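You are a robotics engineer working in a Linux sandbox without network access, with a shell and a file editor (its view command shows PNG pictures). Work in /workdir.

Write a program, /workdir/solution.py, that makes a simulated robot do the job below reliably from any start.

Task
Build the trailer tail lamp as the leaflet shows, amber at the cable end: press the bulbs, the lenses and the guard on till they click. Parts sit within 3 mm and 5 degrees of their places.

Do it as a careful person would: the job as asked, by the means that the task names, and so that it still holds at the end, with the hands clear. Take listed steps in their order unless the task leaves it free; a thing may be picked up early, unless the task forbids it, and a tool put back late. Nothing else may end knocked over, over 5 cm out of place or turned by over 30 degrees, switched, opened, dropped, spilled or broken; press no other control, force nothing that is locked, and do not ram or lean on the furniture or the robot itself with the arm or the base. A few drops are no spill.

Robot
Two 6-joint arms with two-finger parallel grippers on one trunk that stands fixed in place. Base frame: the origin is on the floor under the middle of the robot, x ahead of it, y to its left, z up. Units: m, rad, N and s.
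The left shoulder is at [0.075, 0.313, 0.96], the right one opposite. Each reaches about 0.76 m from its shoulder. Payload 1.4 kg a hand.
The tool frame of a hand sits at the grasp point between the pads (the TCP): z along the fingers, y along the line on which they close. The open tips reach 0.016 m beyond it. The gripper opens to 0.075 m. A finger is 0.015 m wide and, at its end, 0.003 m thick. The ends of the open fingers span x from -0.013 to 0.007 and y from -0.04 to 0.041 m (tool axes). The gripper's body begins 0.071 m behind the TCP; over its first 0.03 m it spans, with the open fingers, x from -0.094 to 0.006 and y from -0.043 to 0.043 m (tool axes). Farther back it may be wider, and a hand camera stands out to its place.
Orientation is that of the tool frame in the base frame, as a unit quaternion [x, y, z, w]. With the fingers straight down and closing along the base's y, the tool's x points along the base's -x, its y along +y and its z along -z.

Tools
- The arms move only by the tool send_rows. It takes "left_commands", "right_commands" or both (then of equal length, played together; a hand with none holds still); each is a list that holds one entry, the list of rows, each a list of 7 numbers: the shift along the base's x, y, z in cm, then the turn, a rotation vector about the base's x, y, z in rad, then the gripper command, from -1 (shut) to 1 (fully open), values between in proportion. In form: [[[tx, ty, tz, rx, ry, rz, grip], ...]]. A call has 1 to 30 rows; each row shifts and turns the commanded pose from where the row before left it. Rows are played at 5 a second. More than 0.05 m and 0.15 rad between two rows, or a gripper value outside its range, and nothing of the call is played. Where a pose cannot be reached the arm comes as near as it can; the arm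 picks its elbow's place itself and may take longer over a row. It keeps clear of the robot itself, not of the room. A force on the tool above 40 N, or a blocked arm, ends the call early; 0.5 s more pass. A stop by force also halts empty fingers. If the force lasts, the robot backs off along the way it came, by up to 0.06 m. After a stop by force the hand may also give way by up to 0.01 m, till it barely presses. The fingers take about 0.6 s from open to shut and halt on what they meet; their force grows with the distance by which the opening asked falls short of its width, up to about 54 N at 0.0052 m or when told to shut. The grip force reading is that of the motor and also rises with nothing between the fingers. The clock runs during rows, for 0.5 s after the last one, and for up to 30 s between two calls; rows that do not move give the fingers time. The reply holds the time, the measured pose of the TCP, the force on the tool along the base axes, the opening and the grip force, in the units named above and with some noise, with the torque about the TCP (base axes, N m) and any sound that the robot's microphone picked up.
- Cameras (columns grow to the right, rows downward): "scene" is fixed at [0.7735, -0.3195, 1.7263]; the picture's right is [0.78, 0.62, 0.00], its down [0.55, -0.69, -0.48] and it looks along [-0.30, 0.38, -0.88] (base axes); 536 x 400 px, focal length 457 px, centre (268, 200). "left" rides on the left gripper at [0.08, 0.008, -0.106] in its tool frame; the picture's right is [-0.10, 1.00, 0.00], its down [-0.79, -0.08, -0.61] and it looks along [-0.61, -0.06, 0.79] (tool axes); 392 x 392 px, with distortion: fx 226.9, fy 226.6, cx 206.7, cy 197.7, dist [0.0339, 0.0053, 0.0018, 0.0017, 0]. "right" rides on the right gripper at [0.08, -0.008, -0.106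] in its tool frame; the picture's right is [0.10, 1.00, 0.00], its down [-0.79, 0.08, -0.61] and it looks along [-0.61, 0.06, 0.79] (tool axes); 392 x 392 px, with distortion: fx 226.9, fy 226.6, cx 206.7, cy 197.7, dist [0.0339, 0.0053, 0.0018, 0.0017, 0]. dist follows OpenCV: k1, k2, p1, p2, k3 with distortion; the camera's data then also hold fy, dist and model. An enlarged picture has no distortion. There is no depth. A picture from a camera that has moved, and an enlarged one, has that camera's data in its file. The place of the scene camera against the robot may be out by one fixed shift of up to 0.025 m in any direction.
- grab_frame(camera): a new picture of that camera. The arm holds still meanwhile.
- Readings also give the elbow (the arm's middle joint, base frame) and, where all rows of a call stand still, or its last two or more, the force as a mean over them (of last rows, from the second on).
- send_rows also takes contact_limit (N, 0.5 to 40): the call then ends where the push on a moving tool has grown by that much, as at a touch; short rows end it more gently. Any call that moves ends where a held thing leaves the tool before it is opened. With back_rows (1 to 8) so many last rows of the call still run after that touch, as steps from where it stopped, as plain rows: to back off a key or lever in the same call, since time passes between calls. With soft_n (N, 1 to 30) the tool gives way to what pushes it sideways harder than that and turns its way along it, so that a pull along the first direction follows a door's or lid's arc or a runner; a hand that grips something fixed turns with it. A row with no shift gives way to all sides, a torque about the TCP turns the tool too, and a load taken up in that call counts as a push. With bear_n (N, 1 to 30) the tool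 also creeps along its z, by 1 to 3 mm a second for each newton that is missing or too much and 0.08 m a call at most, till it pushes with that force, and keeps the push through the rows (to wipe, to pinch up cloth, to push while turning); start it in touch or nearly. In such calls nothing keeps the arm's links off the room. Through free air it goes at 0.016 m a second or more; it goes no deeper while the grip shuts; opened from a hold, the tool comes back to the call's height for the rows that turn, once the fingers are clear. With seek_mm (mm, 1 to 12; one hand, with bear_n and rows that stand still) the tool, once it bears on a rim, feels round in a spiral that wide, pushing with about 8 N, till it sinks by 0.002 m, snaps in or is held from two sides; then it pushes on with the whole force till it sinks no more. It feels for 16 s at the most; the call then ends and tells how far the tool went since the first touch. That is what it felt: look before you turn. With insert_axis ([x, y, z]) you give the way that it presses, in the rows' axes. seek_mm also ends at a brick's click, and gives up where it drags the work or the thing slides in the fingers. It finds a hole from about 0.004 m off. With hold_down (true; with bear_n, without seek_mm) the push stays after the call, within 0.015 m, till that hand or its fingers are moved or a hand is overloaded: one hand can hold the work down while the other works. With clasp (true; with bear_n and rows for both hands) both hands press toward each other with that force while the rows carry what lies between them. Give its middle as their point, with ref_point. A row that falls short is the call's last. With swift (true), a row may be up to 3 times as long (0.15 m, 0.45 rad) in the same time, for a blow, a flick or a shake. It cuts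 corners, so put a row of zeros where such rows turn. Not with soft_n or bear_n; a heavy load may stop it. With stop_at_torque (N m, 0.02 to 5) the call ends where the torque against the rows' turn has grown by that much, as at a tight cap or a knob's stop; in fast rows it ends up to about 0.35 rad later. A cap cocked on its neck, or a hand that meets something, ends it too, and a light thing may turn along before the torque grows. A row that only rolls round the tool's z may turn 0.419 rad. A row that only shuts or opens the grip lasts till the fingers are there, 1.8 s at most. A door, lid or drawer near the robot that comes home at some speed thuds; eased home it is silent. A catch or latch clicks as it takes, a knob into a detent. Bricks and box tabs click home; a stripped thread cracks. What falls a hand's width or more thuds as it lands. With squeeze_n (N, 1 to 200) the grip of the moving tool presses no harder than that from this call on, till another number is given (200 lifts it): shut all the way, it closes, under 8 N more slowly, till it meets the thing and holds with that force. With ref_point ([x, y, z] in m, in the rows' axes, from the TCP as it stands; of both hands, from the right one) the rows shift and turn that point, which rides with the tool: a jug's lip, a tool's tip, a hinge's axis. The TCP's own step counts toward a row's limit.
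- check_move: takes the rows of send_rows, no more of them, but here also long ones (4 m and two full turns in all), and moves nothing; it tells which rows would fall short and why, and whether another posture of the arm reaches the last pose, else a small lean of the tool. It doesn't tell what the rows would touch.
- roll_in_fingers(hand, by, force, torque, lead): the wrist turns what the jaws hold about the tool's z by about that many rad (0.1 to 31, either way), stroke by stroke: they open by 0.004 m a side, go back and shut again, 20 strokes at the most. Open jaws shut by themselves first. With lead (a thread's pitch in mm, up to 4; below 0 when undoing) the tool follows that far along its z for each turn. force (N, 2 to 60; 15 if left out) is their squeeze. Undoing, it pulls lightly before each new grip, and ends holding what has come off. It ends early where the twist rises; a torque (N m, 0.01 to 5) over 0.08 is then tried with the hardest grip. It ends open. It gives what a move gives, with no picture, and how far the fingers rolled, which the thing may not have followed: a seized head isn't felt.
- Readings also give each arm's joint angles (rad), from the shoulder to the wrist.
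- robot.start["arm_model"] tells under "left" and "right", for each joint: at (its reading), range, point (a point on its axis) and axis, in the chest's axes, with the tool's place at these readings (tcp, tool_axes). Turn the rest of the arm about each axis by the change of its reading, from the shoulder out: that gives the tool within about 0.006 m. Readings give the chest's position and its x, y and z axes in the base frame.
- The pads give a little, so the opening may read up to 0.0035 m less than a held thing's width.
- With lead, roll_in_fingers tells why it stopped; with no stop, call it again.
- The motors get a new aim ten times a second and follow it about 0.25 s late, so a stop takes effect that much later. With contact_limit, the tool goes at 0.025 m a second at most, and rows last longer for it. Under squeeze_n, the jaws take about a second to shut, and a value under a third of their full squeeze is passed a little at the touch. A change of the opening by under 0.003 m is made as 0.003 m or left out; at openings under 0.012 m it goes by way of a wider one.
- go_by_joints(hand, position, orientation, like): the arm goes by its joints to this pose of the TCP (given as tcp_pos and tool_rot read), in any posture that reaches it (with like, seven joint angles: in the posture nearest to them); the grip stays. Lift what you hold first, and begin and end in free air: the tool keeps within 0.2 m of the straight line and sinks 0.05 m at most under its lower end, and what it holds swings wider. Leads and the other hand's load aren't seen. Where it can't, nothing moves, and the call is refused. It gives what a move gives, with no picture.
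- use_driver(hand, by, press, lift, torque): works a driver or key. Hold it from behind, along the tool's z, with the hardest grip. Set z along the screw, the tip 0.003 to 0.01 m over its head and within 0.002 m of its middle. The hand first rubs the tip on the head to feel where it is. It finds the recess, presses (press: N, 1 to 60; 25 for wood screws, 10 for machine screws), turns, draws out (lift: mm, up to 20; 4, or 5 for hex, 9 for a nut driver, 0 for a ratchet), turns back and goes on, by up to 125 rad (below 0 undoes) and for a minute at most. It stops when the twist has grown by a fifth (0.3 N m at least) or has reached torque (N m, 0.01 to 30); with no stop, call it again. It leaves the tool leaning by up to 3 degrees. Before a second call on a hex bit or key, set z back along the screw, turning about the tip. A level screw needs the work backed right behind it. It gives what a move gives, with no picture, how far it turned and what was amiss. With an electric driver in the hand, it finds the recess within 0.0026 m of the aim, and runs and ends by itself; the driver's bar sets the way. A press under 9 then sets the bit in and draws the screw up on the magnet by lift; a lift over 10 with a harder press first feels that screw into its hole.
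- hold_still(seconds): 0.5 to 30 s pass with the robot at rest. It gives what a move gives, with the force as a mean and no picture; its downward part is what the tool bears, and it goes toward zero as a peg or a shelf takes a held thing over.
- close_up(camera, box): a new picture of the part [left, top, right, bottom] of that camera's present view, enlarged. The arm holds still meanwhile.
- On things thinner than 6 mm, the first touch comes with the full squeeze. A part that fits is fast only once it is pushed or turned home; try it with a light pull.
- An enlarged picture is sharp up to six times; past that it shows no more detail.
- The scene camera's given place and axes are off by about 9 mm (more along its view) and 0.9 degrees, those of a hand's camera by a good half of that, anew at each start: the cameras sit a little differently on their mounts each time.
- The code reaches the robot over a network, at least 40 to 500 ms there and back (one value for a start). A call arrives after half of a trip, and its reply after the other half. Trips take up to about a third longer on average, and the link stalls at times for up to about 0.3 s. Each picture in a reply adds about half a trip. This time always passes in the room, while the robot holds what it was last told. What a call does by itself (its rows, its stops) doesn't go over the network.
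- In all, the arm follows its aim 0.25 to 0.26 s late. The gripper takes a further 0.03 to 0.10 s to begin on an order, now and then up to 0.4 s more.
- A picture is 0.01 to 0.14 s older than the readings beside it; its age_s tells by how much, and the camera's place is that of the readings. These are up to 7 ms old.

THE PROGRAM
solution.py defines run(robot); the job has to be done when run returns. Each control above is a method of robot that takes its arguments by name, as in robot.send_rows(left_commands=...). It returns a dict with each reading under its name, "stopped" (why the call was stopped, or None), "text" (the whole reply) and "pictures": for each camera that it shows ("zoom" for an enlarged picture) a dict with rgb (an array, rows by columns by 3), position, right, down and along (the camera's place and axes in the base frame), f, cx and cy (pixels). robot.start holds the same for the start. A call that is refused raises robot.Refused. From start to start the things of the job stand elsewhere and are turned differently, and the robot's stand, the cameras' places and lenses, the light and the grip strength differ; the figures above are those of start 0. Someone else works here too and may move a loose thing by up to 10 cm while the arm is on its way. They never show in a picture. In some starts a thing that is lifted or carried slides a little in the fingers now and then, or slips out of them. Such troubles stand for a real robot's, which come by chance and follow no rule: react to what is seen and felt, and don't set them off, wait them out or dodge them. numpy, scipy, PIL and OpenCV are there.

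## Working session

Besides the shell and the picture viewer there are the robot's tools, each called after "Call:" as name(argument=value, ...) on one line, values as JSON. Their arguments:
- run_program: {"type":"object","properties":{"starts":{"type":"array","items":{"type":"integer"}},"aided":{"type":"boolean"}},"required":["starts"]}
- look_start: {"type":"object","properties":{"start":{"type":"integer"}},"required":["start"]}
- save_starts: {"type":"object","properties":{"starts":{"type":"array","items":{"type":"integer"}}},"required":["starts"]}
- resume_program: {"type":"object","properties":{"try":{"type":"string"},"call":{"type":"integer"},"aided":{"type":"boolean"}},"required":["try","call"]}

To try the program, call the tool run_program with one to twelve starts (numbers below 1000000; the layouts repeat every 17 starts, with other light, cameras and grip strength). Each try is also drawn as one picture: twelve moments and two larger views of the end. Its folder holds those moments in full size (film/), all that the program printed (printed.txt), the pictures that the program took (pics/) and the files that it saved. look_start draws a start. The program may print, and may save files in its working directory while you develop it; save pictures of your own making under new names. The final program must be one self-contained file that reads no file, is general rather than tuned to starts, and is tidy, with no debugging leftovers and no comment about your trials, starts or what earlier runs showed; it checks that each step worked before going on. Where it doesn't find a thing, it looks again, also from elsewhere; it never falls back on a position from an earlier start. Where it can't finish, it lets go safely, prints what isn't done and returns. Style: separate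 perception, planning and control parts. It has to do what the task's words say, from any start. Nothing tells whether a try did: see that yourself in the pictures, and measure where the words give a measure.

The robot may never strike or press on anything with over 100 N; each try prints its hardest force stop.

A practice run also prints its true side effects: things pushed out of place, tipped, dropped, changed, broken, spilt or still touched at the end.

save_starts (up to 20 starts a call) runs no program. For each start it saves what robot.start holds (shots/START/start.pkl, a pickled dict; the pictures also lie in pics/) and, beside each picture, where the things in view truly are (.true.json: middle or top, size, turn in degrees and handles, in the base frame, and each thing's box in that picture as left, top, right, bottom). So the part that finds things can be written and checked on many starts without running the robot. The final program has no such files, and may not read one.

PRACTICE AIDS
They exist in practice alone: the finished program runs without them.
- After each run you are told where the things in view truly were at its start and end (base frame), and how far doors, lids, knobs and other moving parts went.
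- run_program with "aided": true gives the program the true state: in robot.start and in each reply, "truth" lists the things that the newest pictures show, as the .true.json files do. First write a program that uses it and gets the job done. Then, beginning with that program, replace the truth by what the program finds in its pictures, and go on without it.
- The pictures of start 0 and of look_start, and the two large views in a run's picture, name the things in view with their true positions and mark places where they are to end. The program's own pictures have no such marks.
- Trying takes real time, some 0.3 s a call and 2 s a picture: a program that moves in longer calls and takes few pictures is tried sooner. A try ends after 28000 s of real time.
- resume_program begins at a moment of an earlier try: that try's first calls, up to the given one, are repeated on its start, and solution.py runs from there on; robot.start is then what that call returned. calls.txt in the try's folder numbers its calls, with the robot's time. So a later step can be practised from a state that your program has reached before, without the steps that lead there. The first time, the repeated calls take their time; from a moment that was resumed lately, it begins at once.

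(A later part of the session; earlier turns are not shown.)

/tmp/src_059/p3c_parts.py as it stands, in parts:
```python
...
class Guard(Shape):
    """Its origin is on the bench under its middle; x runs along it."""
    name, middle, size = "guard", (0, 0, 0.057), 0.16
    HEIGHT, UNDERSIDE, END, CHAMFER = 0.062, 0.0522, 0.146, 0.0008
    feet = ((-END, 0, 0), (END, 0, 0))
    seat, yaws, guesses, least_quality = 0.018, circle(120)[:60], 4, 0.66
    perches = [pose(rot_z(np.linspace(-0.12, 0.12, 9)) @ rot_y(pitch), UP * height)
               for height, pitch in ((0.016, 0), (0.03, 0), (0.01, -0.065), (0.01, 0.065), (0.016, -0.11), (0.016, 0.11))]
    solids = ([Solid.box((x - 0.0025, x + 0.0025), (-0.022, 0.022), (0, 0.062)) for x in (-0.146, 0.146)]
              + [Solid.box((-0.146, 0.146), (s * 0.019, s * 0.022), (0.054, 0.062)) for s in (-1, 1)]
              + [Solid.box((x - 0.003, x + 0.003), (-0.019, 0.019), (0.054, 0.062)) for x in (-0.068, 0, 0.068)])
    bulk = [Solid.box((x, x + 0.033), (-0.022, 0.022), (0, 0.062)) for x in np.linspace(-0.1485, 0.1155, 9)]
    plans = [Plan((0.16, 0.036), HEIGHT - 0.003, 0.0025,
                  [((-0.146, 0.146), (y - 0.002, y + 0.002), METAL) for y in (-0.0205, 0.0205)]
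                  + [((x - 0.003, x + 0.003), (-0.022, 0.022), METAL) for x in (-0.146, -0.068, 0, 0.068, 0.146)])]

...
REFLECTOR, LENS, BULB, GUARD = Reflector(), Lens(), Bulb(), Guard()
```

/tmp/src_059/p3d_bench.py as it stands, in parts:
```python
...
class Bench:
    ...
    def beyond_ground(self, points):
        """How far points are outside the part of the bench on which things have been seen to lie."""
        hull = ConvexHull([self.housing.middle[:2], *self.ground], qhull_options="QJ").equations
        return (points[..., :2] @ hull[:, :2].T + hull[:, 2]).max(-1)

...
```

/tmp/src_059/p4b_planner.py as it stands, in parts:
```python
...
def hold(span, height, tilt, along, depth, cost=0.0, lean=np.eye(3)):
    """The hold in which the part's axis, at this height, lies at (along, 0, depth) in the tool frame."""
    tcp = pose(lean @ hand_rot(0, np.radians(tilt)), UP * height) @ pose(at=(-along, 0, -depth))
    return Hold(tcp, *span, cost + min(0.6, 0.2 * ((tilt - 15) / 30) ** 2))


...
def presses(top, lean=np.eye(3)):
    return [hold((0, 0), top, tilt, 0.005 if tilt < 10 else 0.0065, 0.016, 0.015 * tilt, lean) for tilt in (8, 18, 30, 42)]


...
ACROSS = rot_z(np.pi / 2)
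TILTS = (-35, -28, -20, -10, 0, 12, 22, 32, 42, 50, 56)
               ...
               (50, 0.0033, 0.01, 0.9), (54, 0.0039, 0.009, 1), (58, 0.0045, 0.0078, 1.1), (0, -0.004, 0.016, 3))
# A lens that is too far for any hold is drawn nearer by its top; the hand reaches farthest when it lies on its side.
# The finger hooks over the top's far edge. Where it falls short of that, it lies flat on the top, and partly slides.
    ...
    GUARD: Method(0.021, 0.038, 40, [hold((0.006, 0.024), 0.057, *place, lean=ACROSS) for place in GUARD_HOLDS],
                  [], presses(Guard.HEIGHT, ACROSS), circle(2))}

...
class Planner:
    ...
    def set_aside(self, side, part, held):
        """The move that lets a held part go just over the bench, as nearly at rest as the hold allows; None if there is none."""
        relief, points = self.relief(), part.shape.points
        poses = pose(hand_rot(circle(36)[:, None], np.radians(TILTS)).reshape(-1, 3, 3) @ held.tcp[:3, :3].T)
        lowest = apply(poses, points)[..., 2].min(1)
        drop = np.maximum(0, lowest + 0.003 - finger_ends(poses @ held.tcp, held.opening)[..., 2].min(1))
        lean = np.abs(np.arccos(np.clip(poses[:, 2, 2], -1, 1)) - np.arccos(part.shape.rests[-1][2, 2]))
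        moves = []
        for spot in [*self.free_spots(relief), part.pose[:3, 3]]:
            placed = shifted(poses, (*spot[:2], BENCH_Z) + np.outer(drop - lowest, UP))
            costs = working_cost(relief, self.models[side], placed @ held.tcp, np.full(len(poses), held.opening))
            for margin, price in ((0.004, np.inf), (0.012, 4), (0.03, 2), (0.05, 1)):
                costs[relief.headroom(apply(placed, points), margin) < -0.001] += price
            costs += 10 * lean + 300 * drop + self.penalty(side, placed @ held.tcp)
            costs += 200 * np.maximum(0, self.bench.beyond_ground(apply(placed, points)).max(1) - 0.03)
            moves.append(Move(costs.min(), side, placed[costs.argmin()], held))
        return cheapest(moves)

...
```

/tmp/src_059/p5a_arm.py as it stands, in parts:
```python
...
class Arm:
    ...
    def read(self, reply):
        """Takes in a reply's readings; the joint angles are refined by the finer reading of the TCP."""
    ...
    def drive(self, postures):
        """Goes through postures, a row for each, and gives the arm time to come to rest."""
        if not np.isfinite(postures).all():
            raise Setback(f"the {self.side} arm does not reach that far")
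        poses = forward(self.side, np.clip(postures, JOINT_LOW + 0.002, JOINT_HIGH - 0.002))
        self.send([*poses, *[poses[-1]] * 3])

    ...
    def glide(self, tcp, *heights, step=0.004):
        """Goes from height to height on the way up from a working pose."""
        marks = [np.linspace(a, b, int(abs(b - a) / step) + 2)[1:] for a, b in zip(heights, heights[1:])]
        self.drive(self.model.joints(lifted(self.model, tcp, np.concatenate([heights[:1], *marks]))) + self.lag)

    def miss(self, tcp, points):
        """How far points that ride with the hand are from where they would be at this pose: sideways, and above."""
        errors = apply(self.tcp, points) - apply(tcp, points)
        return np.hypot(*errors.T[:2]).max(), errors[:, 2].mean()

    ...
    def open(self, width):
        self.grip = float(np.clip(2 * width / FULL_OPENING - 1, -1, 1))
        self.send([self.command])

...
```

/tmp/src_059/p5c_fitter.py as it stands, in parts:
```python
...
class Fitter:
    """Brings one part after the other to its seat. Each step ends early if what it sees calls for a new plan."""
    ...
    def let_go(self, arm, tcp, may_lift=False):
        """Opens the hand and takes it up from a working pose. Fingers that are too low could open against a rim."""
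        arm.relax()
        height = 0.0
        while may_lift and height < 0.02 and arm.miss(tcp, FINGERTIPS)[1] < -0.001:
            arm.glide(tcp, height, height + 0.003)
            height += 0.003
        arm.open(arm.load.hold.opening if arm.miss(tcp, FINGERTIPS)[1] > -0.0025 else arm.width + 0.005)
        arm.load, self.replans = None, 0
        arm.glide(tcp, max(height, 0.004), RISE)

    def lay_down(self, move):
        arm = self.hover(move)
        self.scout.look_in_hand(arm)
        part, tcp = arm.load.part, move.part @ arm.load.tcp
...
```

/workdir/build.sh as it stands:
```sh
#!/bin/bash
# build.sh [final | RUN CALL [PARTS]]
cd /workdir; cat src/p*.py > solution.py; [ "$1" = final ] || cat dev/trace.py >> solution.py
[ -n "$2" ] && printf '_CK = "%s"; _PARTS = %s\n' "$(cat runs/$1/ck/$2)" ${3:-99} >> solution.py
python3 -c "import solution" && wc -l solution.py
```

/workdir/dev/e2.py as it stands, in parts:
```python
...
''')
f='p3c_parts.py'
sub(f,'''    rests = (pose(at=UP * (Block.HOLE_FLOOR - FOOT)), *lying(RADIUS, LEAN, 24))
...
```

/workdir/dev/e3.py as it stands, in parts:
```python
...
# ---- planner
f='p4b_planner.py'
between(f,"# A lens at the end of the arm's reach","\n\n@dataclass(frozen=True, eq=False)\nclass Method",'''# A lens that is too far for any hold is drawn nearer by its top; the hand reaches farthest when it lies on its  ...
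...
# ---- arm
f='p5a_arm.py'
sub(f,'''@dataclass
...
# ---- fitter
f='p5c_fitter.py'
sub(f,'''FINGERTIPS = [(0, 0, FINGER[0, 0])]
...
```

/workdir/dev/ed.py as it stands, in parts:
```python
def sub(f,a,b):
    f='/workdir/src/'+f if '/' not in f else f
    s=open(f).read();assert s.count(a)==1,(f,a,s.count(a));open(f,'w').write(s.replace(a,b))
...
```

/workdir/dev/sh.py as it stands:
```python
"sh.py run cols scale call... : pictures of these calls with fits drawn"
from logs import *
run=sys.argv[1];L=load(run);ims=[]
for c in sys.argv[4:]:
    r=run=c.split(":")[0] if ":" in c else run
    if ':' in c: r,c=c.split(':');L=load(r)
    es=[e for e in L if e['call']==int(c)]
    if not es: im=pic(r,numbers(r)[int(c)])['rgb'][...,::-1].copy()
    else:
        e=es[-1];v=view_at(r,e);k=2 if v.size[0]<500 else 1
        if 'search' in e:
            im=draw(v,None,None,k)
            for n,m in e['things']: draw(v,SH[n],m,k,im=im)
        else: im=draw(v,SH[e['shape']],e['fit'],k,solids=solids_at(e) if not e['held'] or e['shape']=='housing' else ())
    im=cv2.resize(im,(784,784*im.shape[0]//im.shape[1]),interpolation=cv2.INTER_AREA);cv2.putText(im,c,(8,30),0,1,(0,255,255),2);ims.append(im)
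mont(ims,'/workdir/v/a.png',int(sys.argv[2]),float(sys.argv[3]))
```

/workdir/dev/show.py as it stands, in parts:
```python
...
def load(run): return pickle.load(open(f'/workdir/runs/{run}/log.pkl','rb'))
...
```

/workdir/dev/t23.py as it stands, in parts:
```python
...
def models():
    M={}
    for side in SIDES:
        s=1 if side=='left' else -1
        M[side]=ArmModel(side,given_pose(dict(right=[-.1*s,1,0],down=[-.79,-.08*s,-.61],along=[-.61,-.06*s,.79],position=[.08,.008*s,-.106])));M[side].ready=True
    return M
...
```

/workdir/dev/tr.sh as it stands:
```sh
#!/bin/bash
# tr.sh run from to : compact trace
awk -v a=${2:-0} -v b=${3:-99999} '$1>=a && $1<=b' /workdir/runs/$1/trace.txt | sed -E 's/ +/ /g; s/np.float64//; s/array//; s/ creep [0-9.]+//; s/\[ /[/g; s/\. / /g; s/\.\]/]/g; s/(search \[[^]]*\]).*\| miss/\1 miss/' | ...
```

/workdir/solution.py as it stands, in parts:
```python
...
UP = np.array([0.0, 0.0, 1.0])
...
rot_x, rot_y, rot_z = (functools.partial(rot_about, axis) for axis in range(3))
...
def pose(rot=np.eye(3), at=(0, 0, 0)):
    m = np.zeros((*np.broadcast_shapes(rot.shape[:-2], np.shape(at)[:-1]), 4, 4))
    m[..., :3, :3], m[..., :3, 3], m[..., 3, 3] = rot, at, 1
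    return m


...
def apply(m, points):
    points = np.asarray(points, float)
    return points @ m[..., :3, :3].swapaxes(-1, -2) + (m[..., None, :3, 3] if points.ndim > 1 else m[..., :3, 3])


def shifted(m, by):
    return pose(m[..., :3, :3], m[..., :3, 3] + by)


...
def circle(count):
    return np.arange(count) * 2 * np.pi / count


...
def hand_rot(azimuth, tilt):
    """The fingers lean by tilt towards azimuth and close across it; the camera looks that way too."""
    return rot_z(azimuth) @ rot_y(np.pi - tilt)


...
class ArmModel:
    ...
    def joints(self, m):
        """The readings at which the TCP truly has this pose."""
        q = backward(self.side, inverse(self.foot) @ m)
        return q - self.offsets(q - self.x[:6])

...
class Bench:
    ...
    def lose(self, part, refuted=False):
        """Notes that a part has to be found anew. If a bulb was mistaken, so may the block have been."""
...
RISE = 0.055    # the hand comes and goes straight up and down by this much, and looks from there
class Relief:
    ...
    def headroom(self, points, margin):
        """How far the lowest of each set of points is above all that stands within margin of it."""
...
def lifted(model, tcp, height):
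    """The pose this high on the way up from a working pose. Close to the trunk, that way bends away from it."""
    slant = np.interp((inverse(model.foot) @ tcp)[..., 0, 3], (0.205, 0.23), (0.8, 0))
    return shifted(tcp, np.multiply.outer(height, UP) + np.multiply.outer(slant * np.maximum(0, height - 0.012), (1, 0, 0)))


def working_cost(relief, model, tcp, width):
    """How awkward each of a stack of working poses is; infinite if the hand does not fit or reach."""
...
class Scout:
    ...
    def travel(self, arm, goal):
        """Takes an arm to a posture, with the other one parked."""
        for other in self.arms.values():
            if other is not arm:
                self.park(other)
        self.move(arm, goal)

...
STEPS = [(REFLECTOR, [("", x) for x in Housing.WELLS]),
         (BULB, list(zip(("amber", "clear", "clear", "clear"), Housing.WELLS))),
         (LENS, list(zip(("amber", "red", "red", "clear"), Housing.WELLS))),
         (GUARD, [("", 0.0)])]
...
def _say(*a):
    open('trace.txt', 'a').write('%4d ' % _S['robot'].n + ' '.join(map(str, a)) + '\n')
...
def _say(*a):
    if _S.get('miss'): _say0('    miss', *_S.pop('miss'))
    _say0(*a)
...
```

```bash
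cd /workdir/dev; export OMP_NUM_THREADS=1; grep -n "JOINT_LOW\s*[,=]\|^RISE\|def hand_rot" -A2 ../src/p[124]*.py | head -20; cat > e.py <<'EOF'
from ed import *
sub('p3c_parts.py','''    perches = [pose(rot_z(np.linspace(-0.12, 0.12, 9)) @ rot_y(pitch), UP * height)
''','''    falls = [pose(rot_z(np.linspace(-0.12, 0.12, 9)) @ rot_x(side * np.pi / 2), UP * 0.022) for side in (-1, 1)]
    perches = [pose(rot_z(np.linspace(-0.12, 0.12, 9)) @ rot_y(pitch), UP * height)
''')
sub('p4b_planner.py','''                  [], presses(Guard.HEIGHT, ACROSS), circle(2))}''','''                  RAIL_HOLDS, presses(Guard.HEIGHT, ACROSS), circle(2))}''')
sub('p4b_planner.py','''# A lens that is too far for any hold''','''# On its side, it is taken by its upper rail. The hand that stands it up then lies on its side.
RAIL_HOLDS = [hold((0.0098, 0.04), 0.057, tilt, -0.003, 0.024, 1, rot_x(np.pi / 2) @ rot_z(turn))
              for tilt in (-15, 0, 15, 30) for turn in circle(2)]
SIDEWAYS = rot_z(np.array([-np.pi / 2, np.pi / 2]))
WITHDRAWAL = pose(at=(0, 0, -0.055))    # that gets the lower finger out from under it
# A lens that is too far for any hold''')
sub('p4b_planner.py','''        poses = pose(hand_rot(circle(36)[:, None], np.radians(TILTS)).reshape(-1, 3, 3) @ held.tcp[:3, :3].T)
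''','''        hands = hand_rot(circle(36)[:, None], np.radians(TILTS)).reshape(-1, 3, 3)
        poses, by_rail = pose(hands @ held.tcp[:3, :3].T), part.shape is GUARD and abs(held.tcp[2, 1]) > 0.7
        if by_rail:
            poses = np.concatenate([poses, *(pose(rot_z(circle(36)) @ rot_x(lean)) for lean in np.linspace(-0.3, 0.3, 7))])
''')
sub('p4b_planner.py','''            costs = working_cost(relief, self.models[side], placed @ held.tcp, np.full(len(poses), held.opening))
''','''            costs = np.max([working_cost(relief, self.models[side], placed @ tcp, np.full(len(poses), held.opening))
                            for tcp in (held.tcp, held.tcp @ WITHDRAWAL)[:1 + by_rail]], axis=0)
''')
sub('p4b_planner.py','''SIDEWAYS = rot_z(np.array([-np.pi / 2, np.pi / 2]))
''','')
sub('p5c_fitter.py','''        arm.load, self.replans = None, 0
        arm.glide(tcp, max(height, 0.004), RISE)
''','''        arm.load, self.replans = None, 0
        if abs(tcp[2, 1]) > 0.7:
            arm.slide(tcp, tcp @ WITHDRAWAL)
            tcp = tcp @ WITHDRAWAL
        arm.glide(tcp, max(height, 0.004), RISE)
''')
sub('p5a_arm.py','''    def miss(self, tcp, points):''','''    def slide(self, start, end):
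        """Goes straight from one pose to another that is turned alike."""
        self.drive(self.model.joints(np.linspace(start, end, 12)) + self.lag)

    def miss(self, tcp, points):''')
EOF
python3 e.py; cat > x_tip.py <<'EOF'
# test: only the guard, which is first tipped over on purpose
STEPS[:] = STEPS[-1:]
_deliver = Fitter.deliver; _TIP = []
def _tip(s, arm, seat, release):
    if _TIP: return _deliver(s, arm, seat, release)
    _TIP.append(1); part = arm.load.part
    rng = np.random.default_rng(int(_S['robot'].start['pictures']['scene']['rgb'].sum() % 10000))
    relief = s.planner.relief(); best = None
    for k in range(3000):
        m = shifted(part.pose @ pose(rot_z(rng.uniform(-0.5, 0.5)) @ rot_x(rng.choice([-1, 1]) * 0.65)), (*rng.uniform(-0.08, 0.08, 2), 0.035))
        c = working_cost(relief, arm.model, (m @ arm.load.tcp)[None], np.array([0.04]))[0]
        if c < 4 and relief.headroom(apply(shifted(m, -0.02 * UP), GUARD.points), 0.04) > -0.001: best = m; break
    tcp = best @ arm.load.tcp
    s.scout.travel(arm, arm.model.joints(lifted(arm.model, tcp, RISE))); arm.glide(tcp, RISE, 0); arm.open(0.04); arm.glide(tcp, 0, RISE)
    part.pose = best; s.bench.lose(part); arm.load = None; s.move = None
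    _S['robot'].grab_frame(camera=arm.side)
    _say('TRUTH', [(t['centre'], t.get('tilt'), t.get('yaw')) for t in _S['robot'].truth or [] if 'guard' in t['name']], 'z axis', best[:3, 2])
Fitter.deliver = _tip
EOF
cd ..; ./build.sh; cat dev/x_tip.py >> solution.py
```

```text
../src/p2_kinematics.py:11:JOINT_LOW = np.array([-2.0, -1.536, ELBOW_BEND + 0.1, -1.536, -1.536, -2.059])
../src/p2_kinematics.py-12-JOINT_HIGH = np.array([2.0, 2.059, 3.054, 1.536, 1.536, 2.059])
../src/p2_kinematics.py-13-FULL_OPENING, NO_LOAD = 0.075, np.zeros((0, 3))
--
../src/p2_kinematics.py:17:def hand_rot(azimuth, tilt):
../src/p2_kinematics.py-18-    """The fingers lean by tilt towards azimuth and close across it; the camera looks that way too."""
../src/p2_kinematics.py-19-    return rot_z(azimuth) @ rot_y(np.pi - tilt)
--
../src/p2_kinematics.py:60:    return np.nan_to_num(np.minimum(q - JOINT_LOW, JOINT_HIGH - q).min(-1), nan=-1.0)
../src/p2_kinematics.py-61-
../src/p2_kinematics.py-62-
--
../src/p4a_room.py:8:RISE = 0.055    # the hand comes and goes straight up and down by this much, and looks from there
../src/p4a_room.py-9-
../src/p4a_room.py-10-
2732 solution.py
```

Call:
run_program(starts=[119,120,122,128], aided=true)

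```text
start 119: the program ran to its end; ended at 562 s after 233 calls; force stops 0; side effects: none; picture: runs/060_start119/film.png
truly, at the start (base frame, m): tail lamp housing middle [0.447, 0.146, 0.757], turned -47.0 degrees; reflector middle [0.525, 0.489, 0.751], turned -58.0 degrees; reflector middle [0.284, 0.591, 0.751], turned 8.0 degrees; reflector middle [0.408, 0.361, 0.751], turned 56.0 degrees; reflector middle [0.35, 0.416, 0.751], turned 67.0 degrees; amber bulb middle [0.365, 0.027, 0.75], turned 163.0 degrees; amber lens middle [0.645, -0.171, 0.763], turned -83.0 degrees; clear bulb middle [0.271, 0.19, 0.75], turned -65.0 degrees; red lens middle [0.739, -0.074, 0.763], turned 46.0 degrees; clear bulb middle [0.389, -0.02, 0.75], turned -113.0 degrees; red lens middle [0.65, -0.053, 0.763], turned -137.0 degrees; clear bulb middle [0.303, 0.08, 0.75], turned 131.0 degrees; white lens middle [0.682, 0.058, 0.763], turned -64.0 degrees; stone guard middle [0.542, 0.213, 0.771], turned 143.0 degrees
truly, at the end (base frame, m): tail lamp housing middle [0.447, 0.146, 0.757], turned -47.0 degrees; reflector middle [0.525, 0.489, 0.751], turned -58.0 degrees; reflector middle [0.284, 0.591, 0.751], turned 8.0 degrees; reflector middle [0.408, 0.361, 0.751], turned 56.0 degrees; reflector middle [0.35, 0.416, 0.751], turned 67.0 degrees; amber bulb middle [0.365, 0.027, 0.75], turned 163.0 degrees; amber lens middle [0.645, -0.171, 0.763], turned -83.0 degrees; clear bulb middle [0.271, 0.19, 0.75], turned -65.0 degrees; red lens middle [0.739, -0.074, 0.763], turned 46.0 degrees; clear bulb middle [0.389, -0.02, 0.75], turned -113.0 degrees; red lens middle [0.65, -0.053, 0.763], turned -137.0 degrees; clear bulb middle [0.303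, 0.08, 0.75], turned 131.0 degrees; white lens middle [0.682, 0.058, 0.763], turned -64.0 degrees; stone guard middle [0.461, 0.131, 0.789], turned 133.0 degrees
Setback: the guard is not where it was
Setback: the left arm was stopped: stopped in row 4 (left hand): the held thing left the tool; the commanded pose is now the measured one
The lamp is built.

start 120: the program crashed; ended at 244 s after 112 calls; force stops 0; side effects: tl guard is still touched; picture: runs/060_start120/film.png
truly, at the start (base frame, m): tail lamp housing middle [0.38, -0.26, 0.757], turned -90.0 degrees; reflector middle [0.611, -0.034, 0.751], turned -84.0 degrees; reflector middle [0.385, 0.023, 0.751], turned -139.0 degrees; reflector middle [0.546, 0.043, 0.751], turned -126.0 degrees; amber bulb middle [0.221, -0.308, 0.75], turned 55.0 degrees; amber lens middle [0.269, -0.526, 0.763], turned 44.0 degrees; clear bulb middle [0.292, -0.164, 0.75], turned -170.0 degrees; red lens middle [0.394, -0.639, 0.763], turned 19.0 degrees; clear bulb middle [0.252, -0.443, 0.75], turned -70.0 degrees; red lens middle [0.405, -0.537, 0.763], turned 84.0 degrees; clear bulb middle [0.199, -0.215, 0.75], turned 89.0 degrees; white lens middle [0.533, -0.516, 0.763], turned -148.0 degrees; stone guard middle [0.501, -0.304, 0.771], turned 94.0 degrees; end cover middle [0.385, 0.655, 0.755], turned -90.0 degrees
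truly, at the end (base frame, m): tail lamp housing middle [0.38, -0.26, 0.757], turned -90.0 degrees; reflector middle [0.611, -0.034, 0.751], turned -84.0 degrees; reflector middle [0.546, 0.043, 0.751], turned -126.0 degrees; amber bulb middle [0.221, -0.308, 0.75], turned 55.0 degrees; amber lens middle [0.269, -0.526, 0.763], turned 44.0 degrees; clear bulb middle [0.292, -0.164, 0.75], turned -170.0 degrees; red lens middle [0.394, -0.639, 0.763], turned 19.0 degrees; clear bulb middle [0.252, -0.443, 0.75], turned -70.0 degrees; red lens middle [0.405, -0.537, 0.763], turned 84.0 degrees; clear bulb middle [0.199, -0.215, 0.75], turned 89.0 degrees; white lens middle [0.533, -0.516, 0.763], turned -148.0 degrees; stone guard middle [0.558, -0.321, 0.796], turned 95.0 degrees; leaflet middle [0.729, -0.353, 0.873], turned -95.0 degrees
Setback: the guard has been moved
Traceback (most recent call last):
  File "solution.py", line 2724, in run
    try: (_resume if _CK else _run)(_S['robot'])
         ~~~~~~~~~~~~~~~~~~~~~~~~~~^^^^^^^^^^^^^
  File "solution.py", line 2603, in run
    while to_do and fitter.fit(*to_do[0]):
                    ~~~~~~~~~~^^^^^^^^^^^
  File "solution.py", line 2636, in g
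    r = f(*a, **k)
  File "solution.py", line 2289, in fit
    self.deliver(arm, seat, release)
    ~~~~~~~~~~~~^^^^^^^^^^^^^^^^^^^^
  File "solution.py", line 2745, in _tip
    tcp = best @ arm.load.tcp
          ~~~~~^~~~~~~~~~~~~~
ValueError: matmul: Input operand 0 does not have enough dimensions (has 0, gufunc core with signature (n?,k),(k,m?)->(n?,m?) requires 1)

start 122: the program crashed; ended at 221 s after 88 calls; force stops 0; side effects: tl guard is still touched; picture: runs/060_start122/film.png
truly, at the start (base frame, m): tail lamp housing middle [0.437, -0.334, 0.757], turned -89.0 degrees; reflector middle [0.422, -0.063, 0.751], turned 160.0 degrees; reflector middle [0.636, -0.255, 0.751], turned 92.0 degrees; reflector middle [0.638, -0.048, 0.751], turned -80.0 degrees; reflector middle [0.59, -0.138, 0.751], turned 6.0 degrees; amber bulb middle [0.275, -0.327, 0.75], turned -18.0 degrees; amber lens middle [0.306, -0.578, 0.763], turned -20.0 degrees; clear bulb middle [0.3, -0.134, 0.75], turned 143.0 degrees; red lens middle [0.619, -0.704, 0.763], turned 175.0 degrees; clear bulb middle [0.345, -0.517, 0.75], turned -44.0 degrees; red lens middle [0.466, -0.602, 0.763], turned -74.0 degrees; clear bulb middle [0.261, -0.264, 0.75], turned 89.0 degrees; white lens middle [0.606, -0.597, 0.763], turned 7.0 degrees; stone guard middle [0.54, -0.386, 0.771], turned -88.0 degrees
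truly, at the end (base frame, m): tail lamp housing middle [0.437, -0.334, 0.757], turned -89.0 degrees; reflector middle [0.422, -0.063, 0.751], turned 160.0 degrees; reflector middle [0.636, -0.255, 0.751], turned 92.0 degrees; reflector middle [0.59, -0.138, 0.751], turned 6.0 degrees; amber bulb middle [0.275, -0.327, 0.75], turned -18.0 degrees; amber lens middle [0.306, -0.578, 0.763], turned -20.0 degrees; clear bulb middle [0.3, -0.134, 0.75], turned 143.0 degrees; red lens middle [0.619, -0.704, 0.763], turned 175.0 degrees; clear bulb middle [0.345, -0.517, 0.75], turned -44.0 degrees; red lens middle [0.466, -0.602, 0.763], turned -74.0 degrees; clear bulb middle [0.261, -0.264, 0.75], turned 89.0 degrees; white lens middle [0.606, -0.597, 0.763], turned 7.0 degrees; stone guard middle [0.528, -0.385, 0.8], turned -88.0 degrees; leaflet middle [0.789, -0.423, 0.873], turned -86.0 degrees
Traceback (most recent call last):
  File "solution.py", line 2724, in run
    try: (_resume if _CK else _run)(_S['robot'])
         ~~~~~~~~~~~~~~~~~~~~~~~~~~^^^^^^^^^^^^^
  File "solution.py", line 2603, in run
    while to_do and fitter.fit(*to_do[0]):
                    ~~~~~~~~~~^^^^^^^^^^^
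  File "solution.py", line 2636, in g
    r = f(*a, **k)
  File "solution.py", line 2289, in fit
    self.deliver(arm, seat, release)
    ~~~~~~~~~~~~^^^^^^^^^^^^^^^^^^^^
  File "solution.py", line 2745, in _tip
    tcp = best @ arm.load.tcp
          ~~~~~^~~~~~~~~~~~~~
ValueError: matmul: Input operand 0 does not have enough dimensions (has 0, gufunc core with signature (n?,k),(k,m?)->(n?,m?) requires 1)

start 128: the program crashed; ended at 266 s after 113 calls; force stops 0; side effects: tl guard is still touched; picture: runs/060_start128/film.png
truly, at the start (base frame, m): tail lamp housing middle [0.446, 0.087, 0.757], turned -94.0 degrees; reflector middle [0.32, 0.251, 0.751], turned -35.0 degrees; reflector middle [0.602, 0.324, 0.751], turned -48.0 degrees; reflector middle [0.461, 0.396, 0.751], turned -17.0 degrees; reflector middle [0.525, 0.321, 0.751], turned -82.0 degrees; amber bulb middle [0.262, 0.012, 0.75], turned -110.0 degrees; amber lens middle [0.428, -0.269, 0.763], turned 174.0 degrees; clear bulb middle [0.246, 0.159, 0.75], turned -169.0 degrees; red lens middle [0.574, -0.367, 0.763], turned -102.0 degrees; clear bulb middle [0.33, -0.13, 0.75], turned -126.0 degrees; red lens middle [0.454, -0.182, 0.763], turned -7.0 degrees; clear bulb middle [0.257, -0.046, 0.75], turned -132.0 degrees; white lens middle [0.608, -0.118, 0.763], turned -36.0 degrees; stone guard middle [0.567, 0.097, 0.771], turned -82.0 degrees
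truly, at the end (base frame, m): tail lamp housing middle [0.446, 0.087, 0.757], turned -94.0 degrees; reflector middle [0.32, 0.251, 0.751], turned -35.0 degrees; reflector middle [0.602, 0.324, 0.751], turned -48.0 degrees; reflector middle [0.461, 0.396, 0.751], turned -17.0 degrees; reflector middle [0.525, 0.321, 0.751], turned -82.0 degrees; amber bulb middle [0.262, 0.012, 0.75], turned -110.0 degrees; amber lens middle [0.428, -0.269, 0.763], turned 174.0 degrees; clear bulb middle [0.246, 0.159, 0.75], turned -169.0 degrees; red lens middle [0.574, -0.367, 0.763], turned -102.0 degrees; clear bulb middle [0.33, -0.13, 0.75], turned -126.0 degrees; red lens middle [0.454, -0.182, 0.763], turned -7.0 degrees; clear bulb middle [0.257, -0.046, 0.75], turned -132.0 degrees; stone guard middle [0.554, 0.102, 0.791], turned -82.0 degrees; leaflet middle [0.791, 0.061, 0.873], turned -90.0 degrees
Traceback (most recent call last):
  File "solution.py", line 2724, in run
    try: (_resume if _CK else _run)(_S['robot'])
         ~~~~~~~~~~~~~~~~~~~~~~~~~~^^^^^^^^^^^^^
  File "solution.py", line 2603, in run
    while to_do and fitter.fit(*to_do[0]):
                    ~~~~~~~~~~^^^^^^^^^^^
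  File "solution.py", line 2636, in g
    r = f(*a, **k)
  File "solution.py", line 2289, in fit
    self.deliver(arm, seat, release)
    ~~~~~~~~~~~~^^^^^^^^^^^^^^^^^^^^
  File "solution.py", line 2745, in _tip
    tcp = best @ arm.load.tcp
          ~~~~~^~~~~~~~~~~~~~
ValueError: matmul: Input operand 0 does not have enough dimensions (has 0, gufunc core with signature (n?,k),(k,m?)->(n?,m?) requires 1)
```

```bash
cd /workdir/dev; export OMP_NUM_THREADS=1; W=150 ./tr.sh 060_start119 80 | grep -vE "fit housing" | head -50; python3 - <<'EOF'
s=open('x_tip.py').read()
a=s.index('    for k in range(3000)');b=s.index('    tcp = best')
s=s[:a]+'''    ms = np.array([shifted(part.pose @ pose(rot_z(rng.uniform(-1.2, 1.2)) @ rot_x(rng.choice([-1, 1]) * 0.7)), (*rng.uniform(-0.25, 0.25, 2), 0.035)) for k in range(6000)])
    c = working_cost(relief, arm.model, ms @ arm.load.tcp, np.full(len(ms), 0.04)) + rng.random(len(ms)) * 3 + 300 * np.maximum(0, s.bench.beyond_ground(ms[:, :3, 3]) + 0.03)
    for margin in (0.005, 0.02, 0.04): c += 6 * (relief.headroom(apply(shifted(ms, -0.02 * UP), GUARD.points), margin) < -0.001)
    best = ms[c.argmin()]; _say('tip cost', c.min())
'''+s[b:]
open('x_tip.py','w').write(s)
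EOF
```

```text
 81 search [481 111 760] miss ['reflector'] cpu 1
 87 search [256 681 760] miss ['reflector'] cpu 1
 93 search [345 398 760] miss [] cpu 1
 93 === FIT guard 0.0 t=270
 93 FETCH left cost 0.2 tilt 19 az 52 at [536 202 740] w 6
 95 scene guard 0.93 [-0.1 0.9 -2.5]
 100 fit guard sup 0.83 q 0.83 [0.9 -0.4 0.1] [2 -1 -1]
 107 miss 1.3/3.8 2.1/0.1 0.8/-0.3 |
 107 fit guard sup 0.13 q 0.15 [8.2 3 3.1] [-3 -6 98]
 107 !!! LOST guard [537.1 201.8 740 ]
 107 !!! SETBACK the guard is not where it was
 113 search [539 201 760] miss ['guard'] cpu 3
 118 search [476 105 760] miss ['guard'] cpu 2
 124 search [466 81 760] miss ['guard'] cpu 1
 129 search [473 50 760] miss ['guard'] cpu 3
 140 search [456 120 760] miss [] cpu 5
 140 FETCH left cost 0.7 tilt 29 az 51 at [587 292 740] w 6
 143 scene guard 0.95 [-0.1 1.7 -4.4]
 148 fit guard sup 0.80 q 0.76 [1.2 -0.9 1.2] [2 -2 -0]
 154 miss 2.5/14.7 0.6/0.1 |
 154 fit guard sup 0.77 q 0.74 [-0.2 0.3 -0 ] [2 -2 -1]
 157 miss v 0.4/-0.3 0.4/-0.3
 157 shut 5.4
 162 fit guard sup 0.76 q 0.75 [0.1 -0 -0 ] [-2 -3 0]
 162 in hand [0.7 -0.2 0.4 -11 4.7 3.5]
 163 TEXT ['stopped in row 4 (left hand): the held thing left the tool; the commanded pose is now the measured one']
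 163 !!! SETBACK the left arm was stopped: stopped in row 4 (left hand): the held thing left the tool; the commanded pose is now the measured one
 163 !!! LOST guard [571.1 293 797.1]
 170 search [549 253 760] miss [] cpu 5
 170 FETCH left cost 0.6 tilt 29 az 45 at [568 296 740] w 6
 173 scene guard 0.94 [-1.2 1.5 -3.4]
 178 fit guard sup 0.80 q 0.75 [-0.5 -0.5 1.1] [1 -1 2]
 185 miss 4.0/15.1 1.6/0.3 0.3/-0.4 |
 185 fit guard sup 0.77 q 0.74 [-0.2 0.4 -0.2] [1 -1 -2]
 188 miss v 0.4/-0.6 0.4/-0.6
 188 shut 5.4
 193 fit guard sup 0.81 q 0.79 [0.7 0.1 -0 ] [-6 -13 -2]
 193 in hand [0.6 -0.4 0 -15.1 1.5 3.7]
 193 PUT left cost 0.0 tilt 29 az 43 at [456 120 761] w 6
 199 fit guard sup 0.81 q 0.82 [-0.2 0.3 -0 ] [2 2 -1]
 199 in hand [0.6 -0.4 0 -15.1 1.5 3.7]
 206 miss 4.4/10.8 1.3/-0.4 0.4/-0.2 |
 206 fit guard sup 0.82 q 0.81 [-0.6 0.2 -0 ] [4 8 1]
 206 in hand [0.5 -0.1 0.1 -7.3 -1.2 0.6]
 211 miss v 0.4/-0.3 0.4/-0.3
 211 fit guard sup 0.81 q 0.79 [-0 0.2 -0 ] [1 -1 -1]
 211 in hand [0.5 -0.1 0.1 -7.3 -1.2 0.6]
 214 miss 0.7/-0.3 0.4/-0.3 0.4/-0.3
 214 PRESS left cost 0.1 tilt 8 az 43 at [456 120 758] w 0
 217 shut 0.0
```

```bash
cd /workdir; ./build.sh; cat dev/x_tip.py >> solution.py
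```

```text
2732 solution.py
```

Call:
run_program(starts=[120,122,128,126], aided=true)

```text
start 120: the program ran to its end; ended at 2336 s after 1047 calls; force stops 0; side effects: none; picture: runs/061_start120/film.png
truly, at the start (base frame, m): tail lamp housing middle [0.38, -0.26, 0.757], turned -90.0 degrees; reflector middle [0.611, -0.034, 0.751], turned -84.0 degrees; reflector middle [0.385, 0.023, 0.751], turned -139.0 degrees; reflector middle [0.546, 0.043, 0.751], turned -126.0 degrees; amber bulb middle [0.221, -0.308, 0.75], turned 55.0 degrees; amber lens middle [0.269, -0.526, 0.763], turned 44.0 degrees; clear bulb middle [0.292, -0.164, 0.75], turned -170.0 degrees; red lens middle [0.394, -0.639, 0.763], turned 19.0 degrees; clear bulb middle [0.252, -0.443, 0.75], turned -70.0 degrees; red lens middle [0.405, -0.537, 0.763], turned 84.0 degrees; clear bulb middle [0.199, -0.215, 0.75], turned 89.0 degrees; white lens middle [0.533, -0.516, 0.763], turned -148.0 degrees; stone guard middle [0.501, -0.304, 0.771], turned 94.0 degrees; end cover middle [0.385, 0.655, 0.755], turned -90.0 degrees
truly, at the end (base frame, m): tail lamp housing middle [0.38, -0.26, 0.757], turned -90.0 degrees; reflector middle [0.611, -0.032, 0.751], turned -84.0 degrees; reflector middle [0.495, 0.183, 0.751], turned 17.0 degrees; reflector middle [0.385, 0.023, 0.751], turned -139.0 degrees; reflector middle [0.546, 0.043, 0.751], turned -126.0 degrees; amber bulb middle [0.221, -0.308, 0.75], turned 55.0 degrees; amber lens middle [0.269, -0.526, 0.763], turned 44.0 degrees; clear bulb middle [0.292, -0.164, 0.75], turned -170.0 degrees; red lens middle [0.394, -0.639, 0.763], turned 19.0 degrees; clear bulb middle [0.252, -0.443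, 0.75], turned -70.0 degrees; red lens middle [0.405, -0.537, 0.763], turned 84.0 degrees; clear bulb middle [0.199, -0.215, 0.75], turned 89.0 degrees; white lens middle [0.533, -0.516, 0.763], turned -148.0 degrees; stone guard middle [0.555, -0.115, 0.777], turned -135.0 degrees
Setback: no guard for this place can be taken
Setback: no guard for this place can be taken
Setback: no guard for this place can be taken
Setback: no guard for this place can be taken
Setback: no guard for this place can be taken
Setback: no guard for this place can be taken
Setback: no guard for this place can be taken
Setback: no guard for this place can be taken
Setback: no guard for this place can be taken
Setback: no guard for this place can be taken
Not done: guard

start 122: the program ran to its end; ended at 3269 s after 1272 calls; force stops 0; side effects: none; picture: runs/061_start122/film.png
truly, at the start (base frame, m): tail lamp housing middle [0.437, -0.334, 0.757], turned -89.0 degrees; reflector middle [0.422, -0.063, 0.751], turned 160.0 degrees; reflector middle [0.636, -0.255, 0.751], turned 92.0 degrees; reflector middle [0.638, -0.048, 0.751], turned -80.0 degrees; reflector middle [0.59, -0.138, 0.751], turned 6.0 degrees; amber bulb middle [0.275, -0.327, 0.75], turned -18.0 degrees; amber lens middle [0.306, -0.578, 0.763], turned -20.0 degrees; clear bulb middle [0.3, -0.134, 0.75], turned 143.0 degrees; red lens middle [0.619, -0.704, 0.763], turned 175.0 degrees; clear bulb middle [0.345, -0.517, 0.75], turned -44.0 degrees; red lens middle [0.466, -0.602, 0.763], turned -74.0 degrees; clear bulb middle [0.261, -0.264, 0.75], turned 89.0 degrees; white lens middle [0.606, -0.597, 0.763], turned 7.0 degrees; stone guard middle [0.54, -0.386, 0.771],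 turned -88.0 degrees
truly, at the end (base frame, m): tail lamp housing middle [0.437, -0.334, 0.757], turned -89.0 degrees; reflector middle [0.421, -0.059, 0.751], turned 158.0 degrees; reflector middle [0.636, -0.255, 0.751], turned 92.0 degrees; reflector middle [0.638, -0.048, 0.751], turned -80.0 degrees; reflector middle [0.59, -0.138, 0.751], turned 6.0 degrees; amber bulb middle [0.275, -0.327, 0.75], turned -18.0 degrees; amber lens middle [0.306, -0.578, 0.763], turned -20.0 degrees; clear bulb middle [0.3, -0.134, 0.75], turned 142.0 degrees; red lens middle [0.619, -0.704, 0.763], turned 175.0 degrees; clear bulb middle [0.345, -0.517, 0.75], turned -44.0 degrees; red lens middle [0.466, -0.602, 0.763], turned -74.0 degrees; clear bulb middle [0.261, -0.264, 0.75], turned 89.0 degrees; white lens middle [0.606, -0.597, 0.763], turned 7.0 degrees; stone guard middle [0.346, -0.109, 0.777], turned 27.0 degrees
Setback: no guard for this place can be taken
Setback: the guard has been moved
Setback: no guard for this place can be taken
Setback: the guard has been moved
Setback: no guard for this place can be taken
Setback: no guard for this place can be taken
Setback: no guard for this place can be taken
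Setback: no guard for this place can be taken
Setback: no guard for this place can be taken
Setback: no guard for this place can be taken
Setback: the guard has been moved
Setback: no guard for this place can be taken
Setback: no guard for this place can be taken
Not done: guard

start 128: the program ran to its end; ended at 2351 s after 1055 calls; force stops 0; side effects: none; picture: runs/061_start128/film.png
truly, at the start (base frame, m): tail lamp housing middle [0.446, 0.087, 0.757], turned -94.0 degrees; reflector middle [0.32, 0.251, 0.751], turned -35.0 degrees; reflector middle [0.602, 0.324, 0.751], turned -48.0 degrees; reflector middle [0.461, 0.396, 0.751], turned -17.0 degrees; reflector middle [0.525, 0.321, 0.751], turned -82.0 degrees; amber bulb middle [0.262, 0.012, 0.75], turned -110.0 degrees; amber lens middle [0.428, -0.269, 0.763], turned 174.0 degrees; clear bulb middle [0.246, 0.159, 0.75], turned -169.0 degrees; red lens middle [0.574, -0.367, 0.763], turned -102.0 degrees; clear bulb middle [0.33, -0.13, 0.75], turned -126.0 degrees; red lens middle [0.454, -0.182, 0.763], turned -7.0 degrees; clear bulb middle [0.257, -0.046, 0.75], turned -132.0 degrees; white lens middle [0.608, -0.118, 0.763], turned -36.0 degrees; stone guard middle [0.567, 0.097, 0.771], turned -82.0 degrees
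truly, at the end (base frame, m): tail lamp housing middle [0.446, 0.087, 0.757], turned -94.0 degrees; reflector middle [0.32, 0.251, 0.751], turned -35.0 degrees; reflector middle [0.602, 0.324, 0.751], turned -48.0 degrees; reflector middle [0.461, 0.396, 0.751], turned -17.0 degrees; reflector middle [0.525, 0.321, 0.751], turned -82.0 degrees; amber bulb middle [0.262, 0.012, 0.75], turned -110.0 degrees; amber lens middle [0.428, -0.269, 0.763], turned 174.0 degrees; clear bulb middle [0.246, 0.159, 0.75], turned -169.0 degrees; red lens middle [0.574, -0.367, 0.763], turned -102.0 degrees; clear bulb middle [0.33, -0.13, 0.75], turned -126.0 degrees; red lens middle [0.454, -0.182, 0.763], turned -7.0 degrees; clear bulb middle [0.257, -0.046, 0.75], turned -132.0 degrees; white lens middle [0.608, -0.118, 0.763], turned -36.0 degrees; stone guard middle [0.507, 0.258, 0.77], turned 151.0 degrees
Setback: no guard for this place can be taken
Setback: no guard for this place can be taken
Setback: no guard for this place can be taken
Setback: no guard for this place can be taken
Setback: no guard for this place can be taken
Setback: no guard for this place can be taken
Setback: no guard for this place can be taken
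Setback: no guard for this place can be taken
Setback: no guard for this place can be taken
Setback: no guard for this place can be taken
Not done: guard

start 126: the program ran to its end; ended at 2820 s after 1370 calls; force stops 0; side effects: none; picture: runs/061_start126/film.png
truly, at the start (base frame, m): tail lamp housing middle [0.38, -0.26, 0.757], turned -90.0 degrees; reflector middle [0.186, -0.332, 0.751], turned -128.0 degrees; reflector middle [0.483, 0.003, 0.751], turned -17.0 degrees; reflector middle [0.636, -0.028, 0.751], turned 146.0 degrees; reflector middle [0.577, -0.101, 0.751], turned -172.0 degrees; amber bulb middle [0.265, -0.308, 0.765], turned -90.0 degrees; amber lens middle [0.281, -0.542, 0.763], turned 122.0 degrees; clear bulb middle [0.3, -0.207, 0.751], turned -115.0 degrees; red lens middle [0.586, -0.636, 0.763], turned -96.0 degrees; clear bulb middle [0.299, -0.413, 0.75], turned -149.0 degrees; red lens middle [0.494, -0.607, 0.763], turned -26.0 degrees; clear bulb middle [0.265, -0.252, 0.765], turned -90.0 degrees; white lens middle [0.598, -0.522, 0.763], turned -128.0 degrees; stone guard middle [0.52, -0.316, 0.771], turned 80.0 degrees
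truly, at the end (base frame, m): tail lamp housing middle [0.38, -0.26, 0.757], turned -90.0 degrees; reflector middle [0.186, -0.332, 0.751], turned -128.0 degrees; reflector middle [0.483, 0.003, 0.751], turned -17.0 degrees; reflector middle [0.636, -0.028, 0.751], turned 146.0 degrees; reflector middle [0.577, -0.101, 0.751], turned -172.0 degrees; amber bulb middle [0.265, -0.308, 0.765], turned -90.0 degrees; amber lens middle [0.281, -0.542, 0.763], turned 122.0 degrees; clear bulb middle [0.3, -0.207, 0.751], turned -115.0 degrees; red lens middle [0.586, -0.636, 0.763], turned -96.0 degrees; clear bulb middle [0.299, -0.413, 0.75], turned -149.0 degrees; red lens middle [0.494, -0.607, 0.763], turned -26.0 degrees; clear bulb middle [0.265, -0.252, 0.765], turned -90.0 degrees; white lens middle [0.598, -0.522, 0.763], turned -128.0 degrees; stone guard middle [0.485, -0.443, 0.774], turned -160.0 degrees
Setback: no guard for this place can be taken
Setback: no guard for this place can be taken
Setback: no guard for this place can be taken
Setback: no guard for this place can be taken
Setback: the guard has been moved
Setback: no guard for this place can be taken
Setback: no guard for this place can be taken
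Setback: no guard for this place can be taken
Setback: the guard has been moved
Setback: no guard for this place can be taken
Setback: no guard for this place can be taken
Setback: the guard has been moved
Setback: the guard has been moved
Setback: no guard for this place can be taken
Not done: guard
```

```bash
cd /workdir/dev; export OMP_NUM_THREADS=1; for s in 120 122 128 126; do echo == $s; grep -A12 -E "tip cost" ../runs/061_start$s/trace.txt | sed -E 's/ +/ /g; s/(search \[[^]]*\]).*(gua[0-9.]+\([-0-9,]*\)).*/\1 \2/; s/(search \[[^]]*\]) [^g].*/\1/' | cut -c1-130; done
```

```text
== 120
 98 tip cost 8.02462265251606
 103 !!! LOST guard [ 604.3 -114.5 775. ]
 104 TRUTH [([0.555, -0.115, 0.777], 90, -135.0)] z axis [-0.48 0.43 0.765]
 110 search [579. -83. 760.]
 115 search [ 544. -188. 760.]
 120 search [618. 63. 760.]
 126 search [ 582. -284. 760.]
 137 search [ 394. -253. 760.]
 143 search [ 393. -210. 760.]
 148 search [ 394. -213. 760.]
 153 search [784. -5. 760.]
 161 search [460. 132. 760.]
 169 search [ 392. -331. 760.]
== 122
 88 tip cost 8.167516266335912
 93 !!! LOST guard [ 408.2 -130.7 775. ]
 94 TRUTH [([0.346, -0.109, 0.777], 93, 27.0)] z axis [-0.316 0.562 0.765]
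 99 search [383. -86. 760.]
 107 search [305. -39. 760.]
 115 search [ 487. -267. 760.]
 120 search [544. 3. 760.]
 131 search [ 466. -324. 760.]
 137 search [195. -55. 760.]
 145 search [ 200. -293. 760.]
 153 search [ 472. -281. 760.]
 158 search [ 473. -280. 760.]
 164 search [247. 203. 760.]
== 128
 110 tip cost 6.584720149847225
 115 !!! LOST guard [530.2 296.9 775. ]
 116 TRUTH [([0.507, 0.258, 0.77], 71, 151.0)] z axis [-0.309 -0.565 0.765]
 122 search [504. 275. 760.]
 128 search [474. 364. 760.]
 133 search [500. 127. 760.]
 139 search [513. 476. 760.]
 150 search [455. 78. 760.]
 156 search [459. 121. 760.]
 161 search [307. 486. 760.]
 166 search [700. 521. 760.]
 174 search [440. -7. 760.]
 181 search [566. 637. 760.]
== 126
 96 tip cost 7.298542518293466
 101 !!! LOST guard [ 472.4 -480.6 775. ]
 102 TRUTH [([0.485, -0.443, 0.774], 58, -160.0)] z axis [-0.154 0.626 0.765]
 107 search [ 461. -442. 760.]
 112 search [ 423. -362. 760.]
 117 search [ 461. -597. 760.]
 122 search [ 354. -316. 760.]
 133 search [ 359. -287. 760.]
 139 search [ 363. -326. 760.]
 144 search [ 507. -682. 760.]
 150 search [ 363. -232. 760.]
 156 search [ 362. -233. 760.]
 161 search [ 780. -608. 760.]
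```

```bash
cd /workdir/dev; export OMP_NUM_THREADS=1; python3 sh.py 061_start120 4 0.62 110 115 061_start122:99 107 061_start128:122 128 061_start126:107 112
```

```text
(no output)
```

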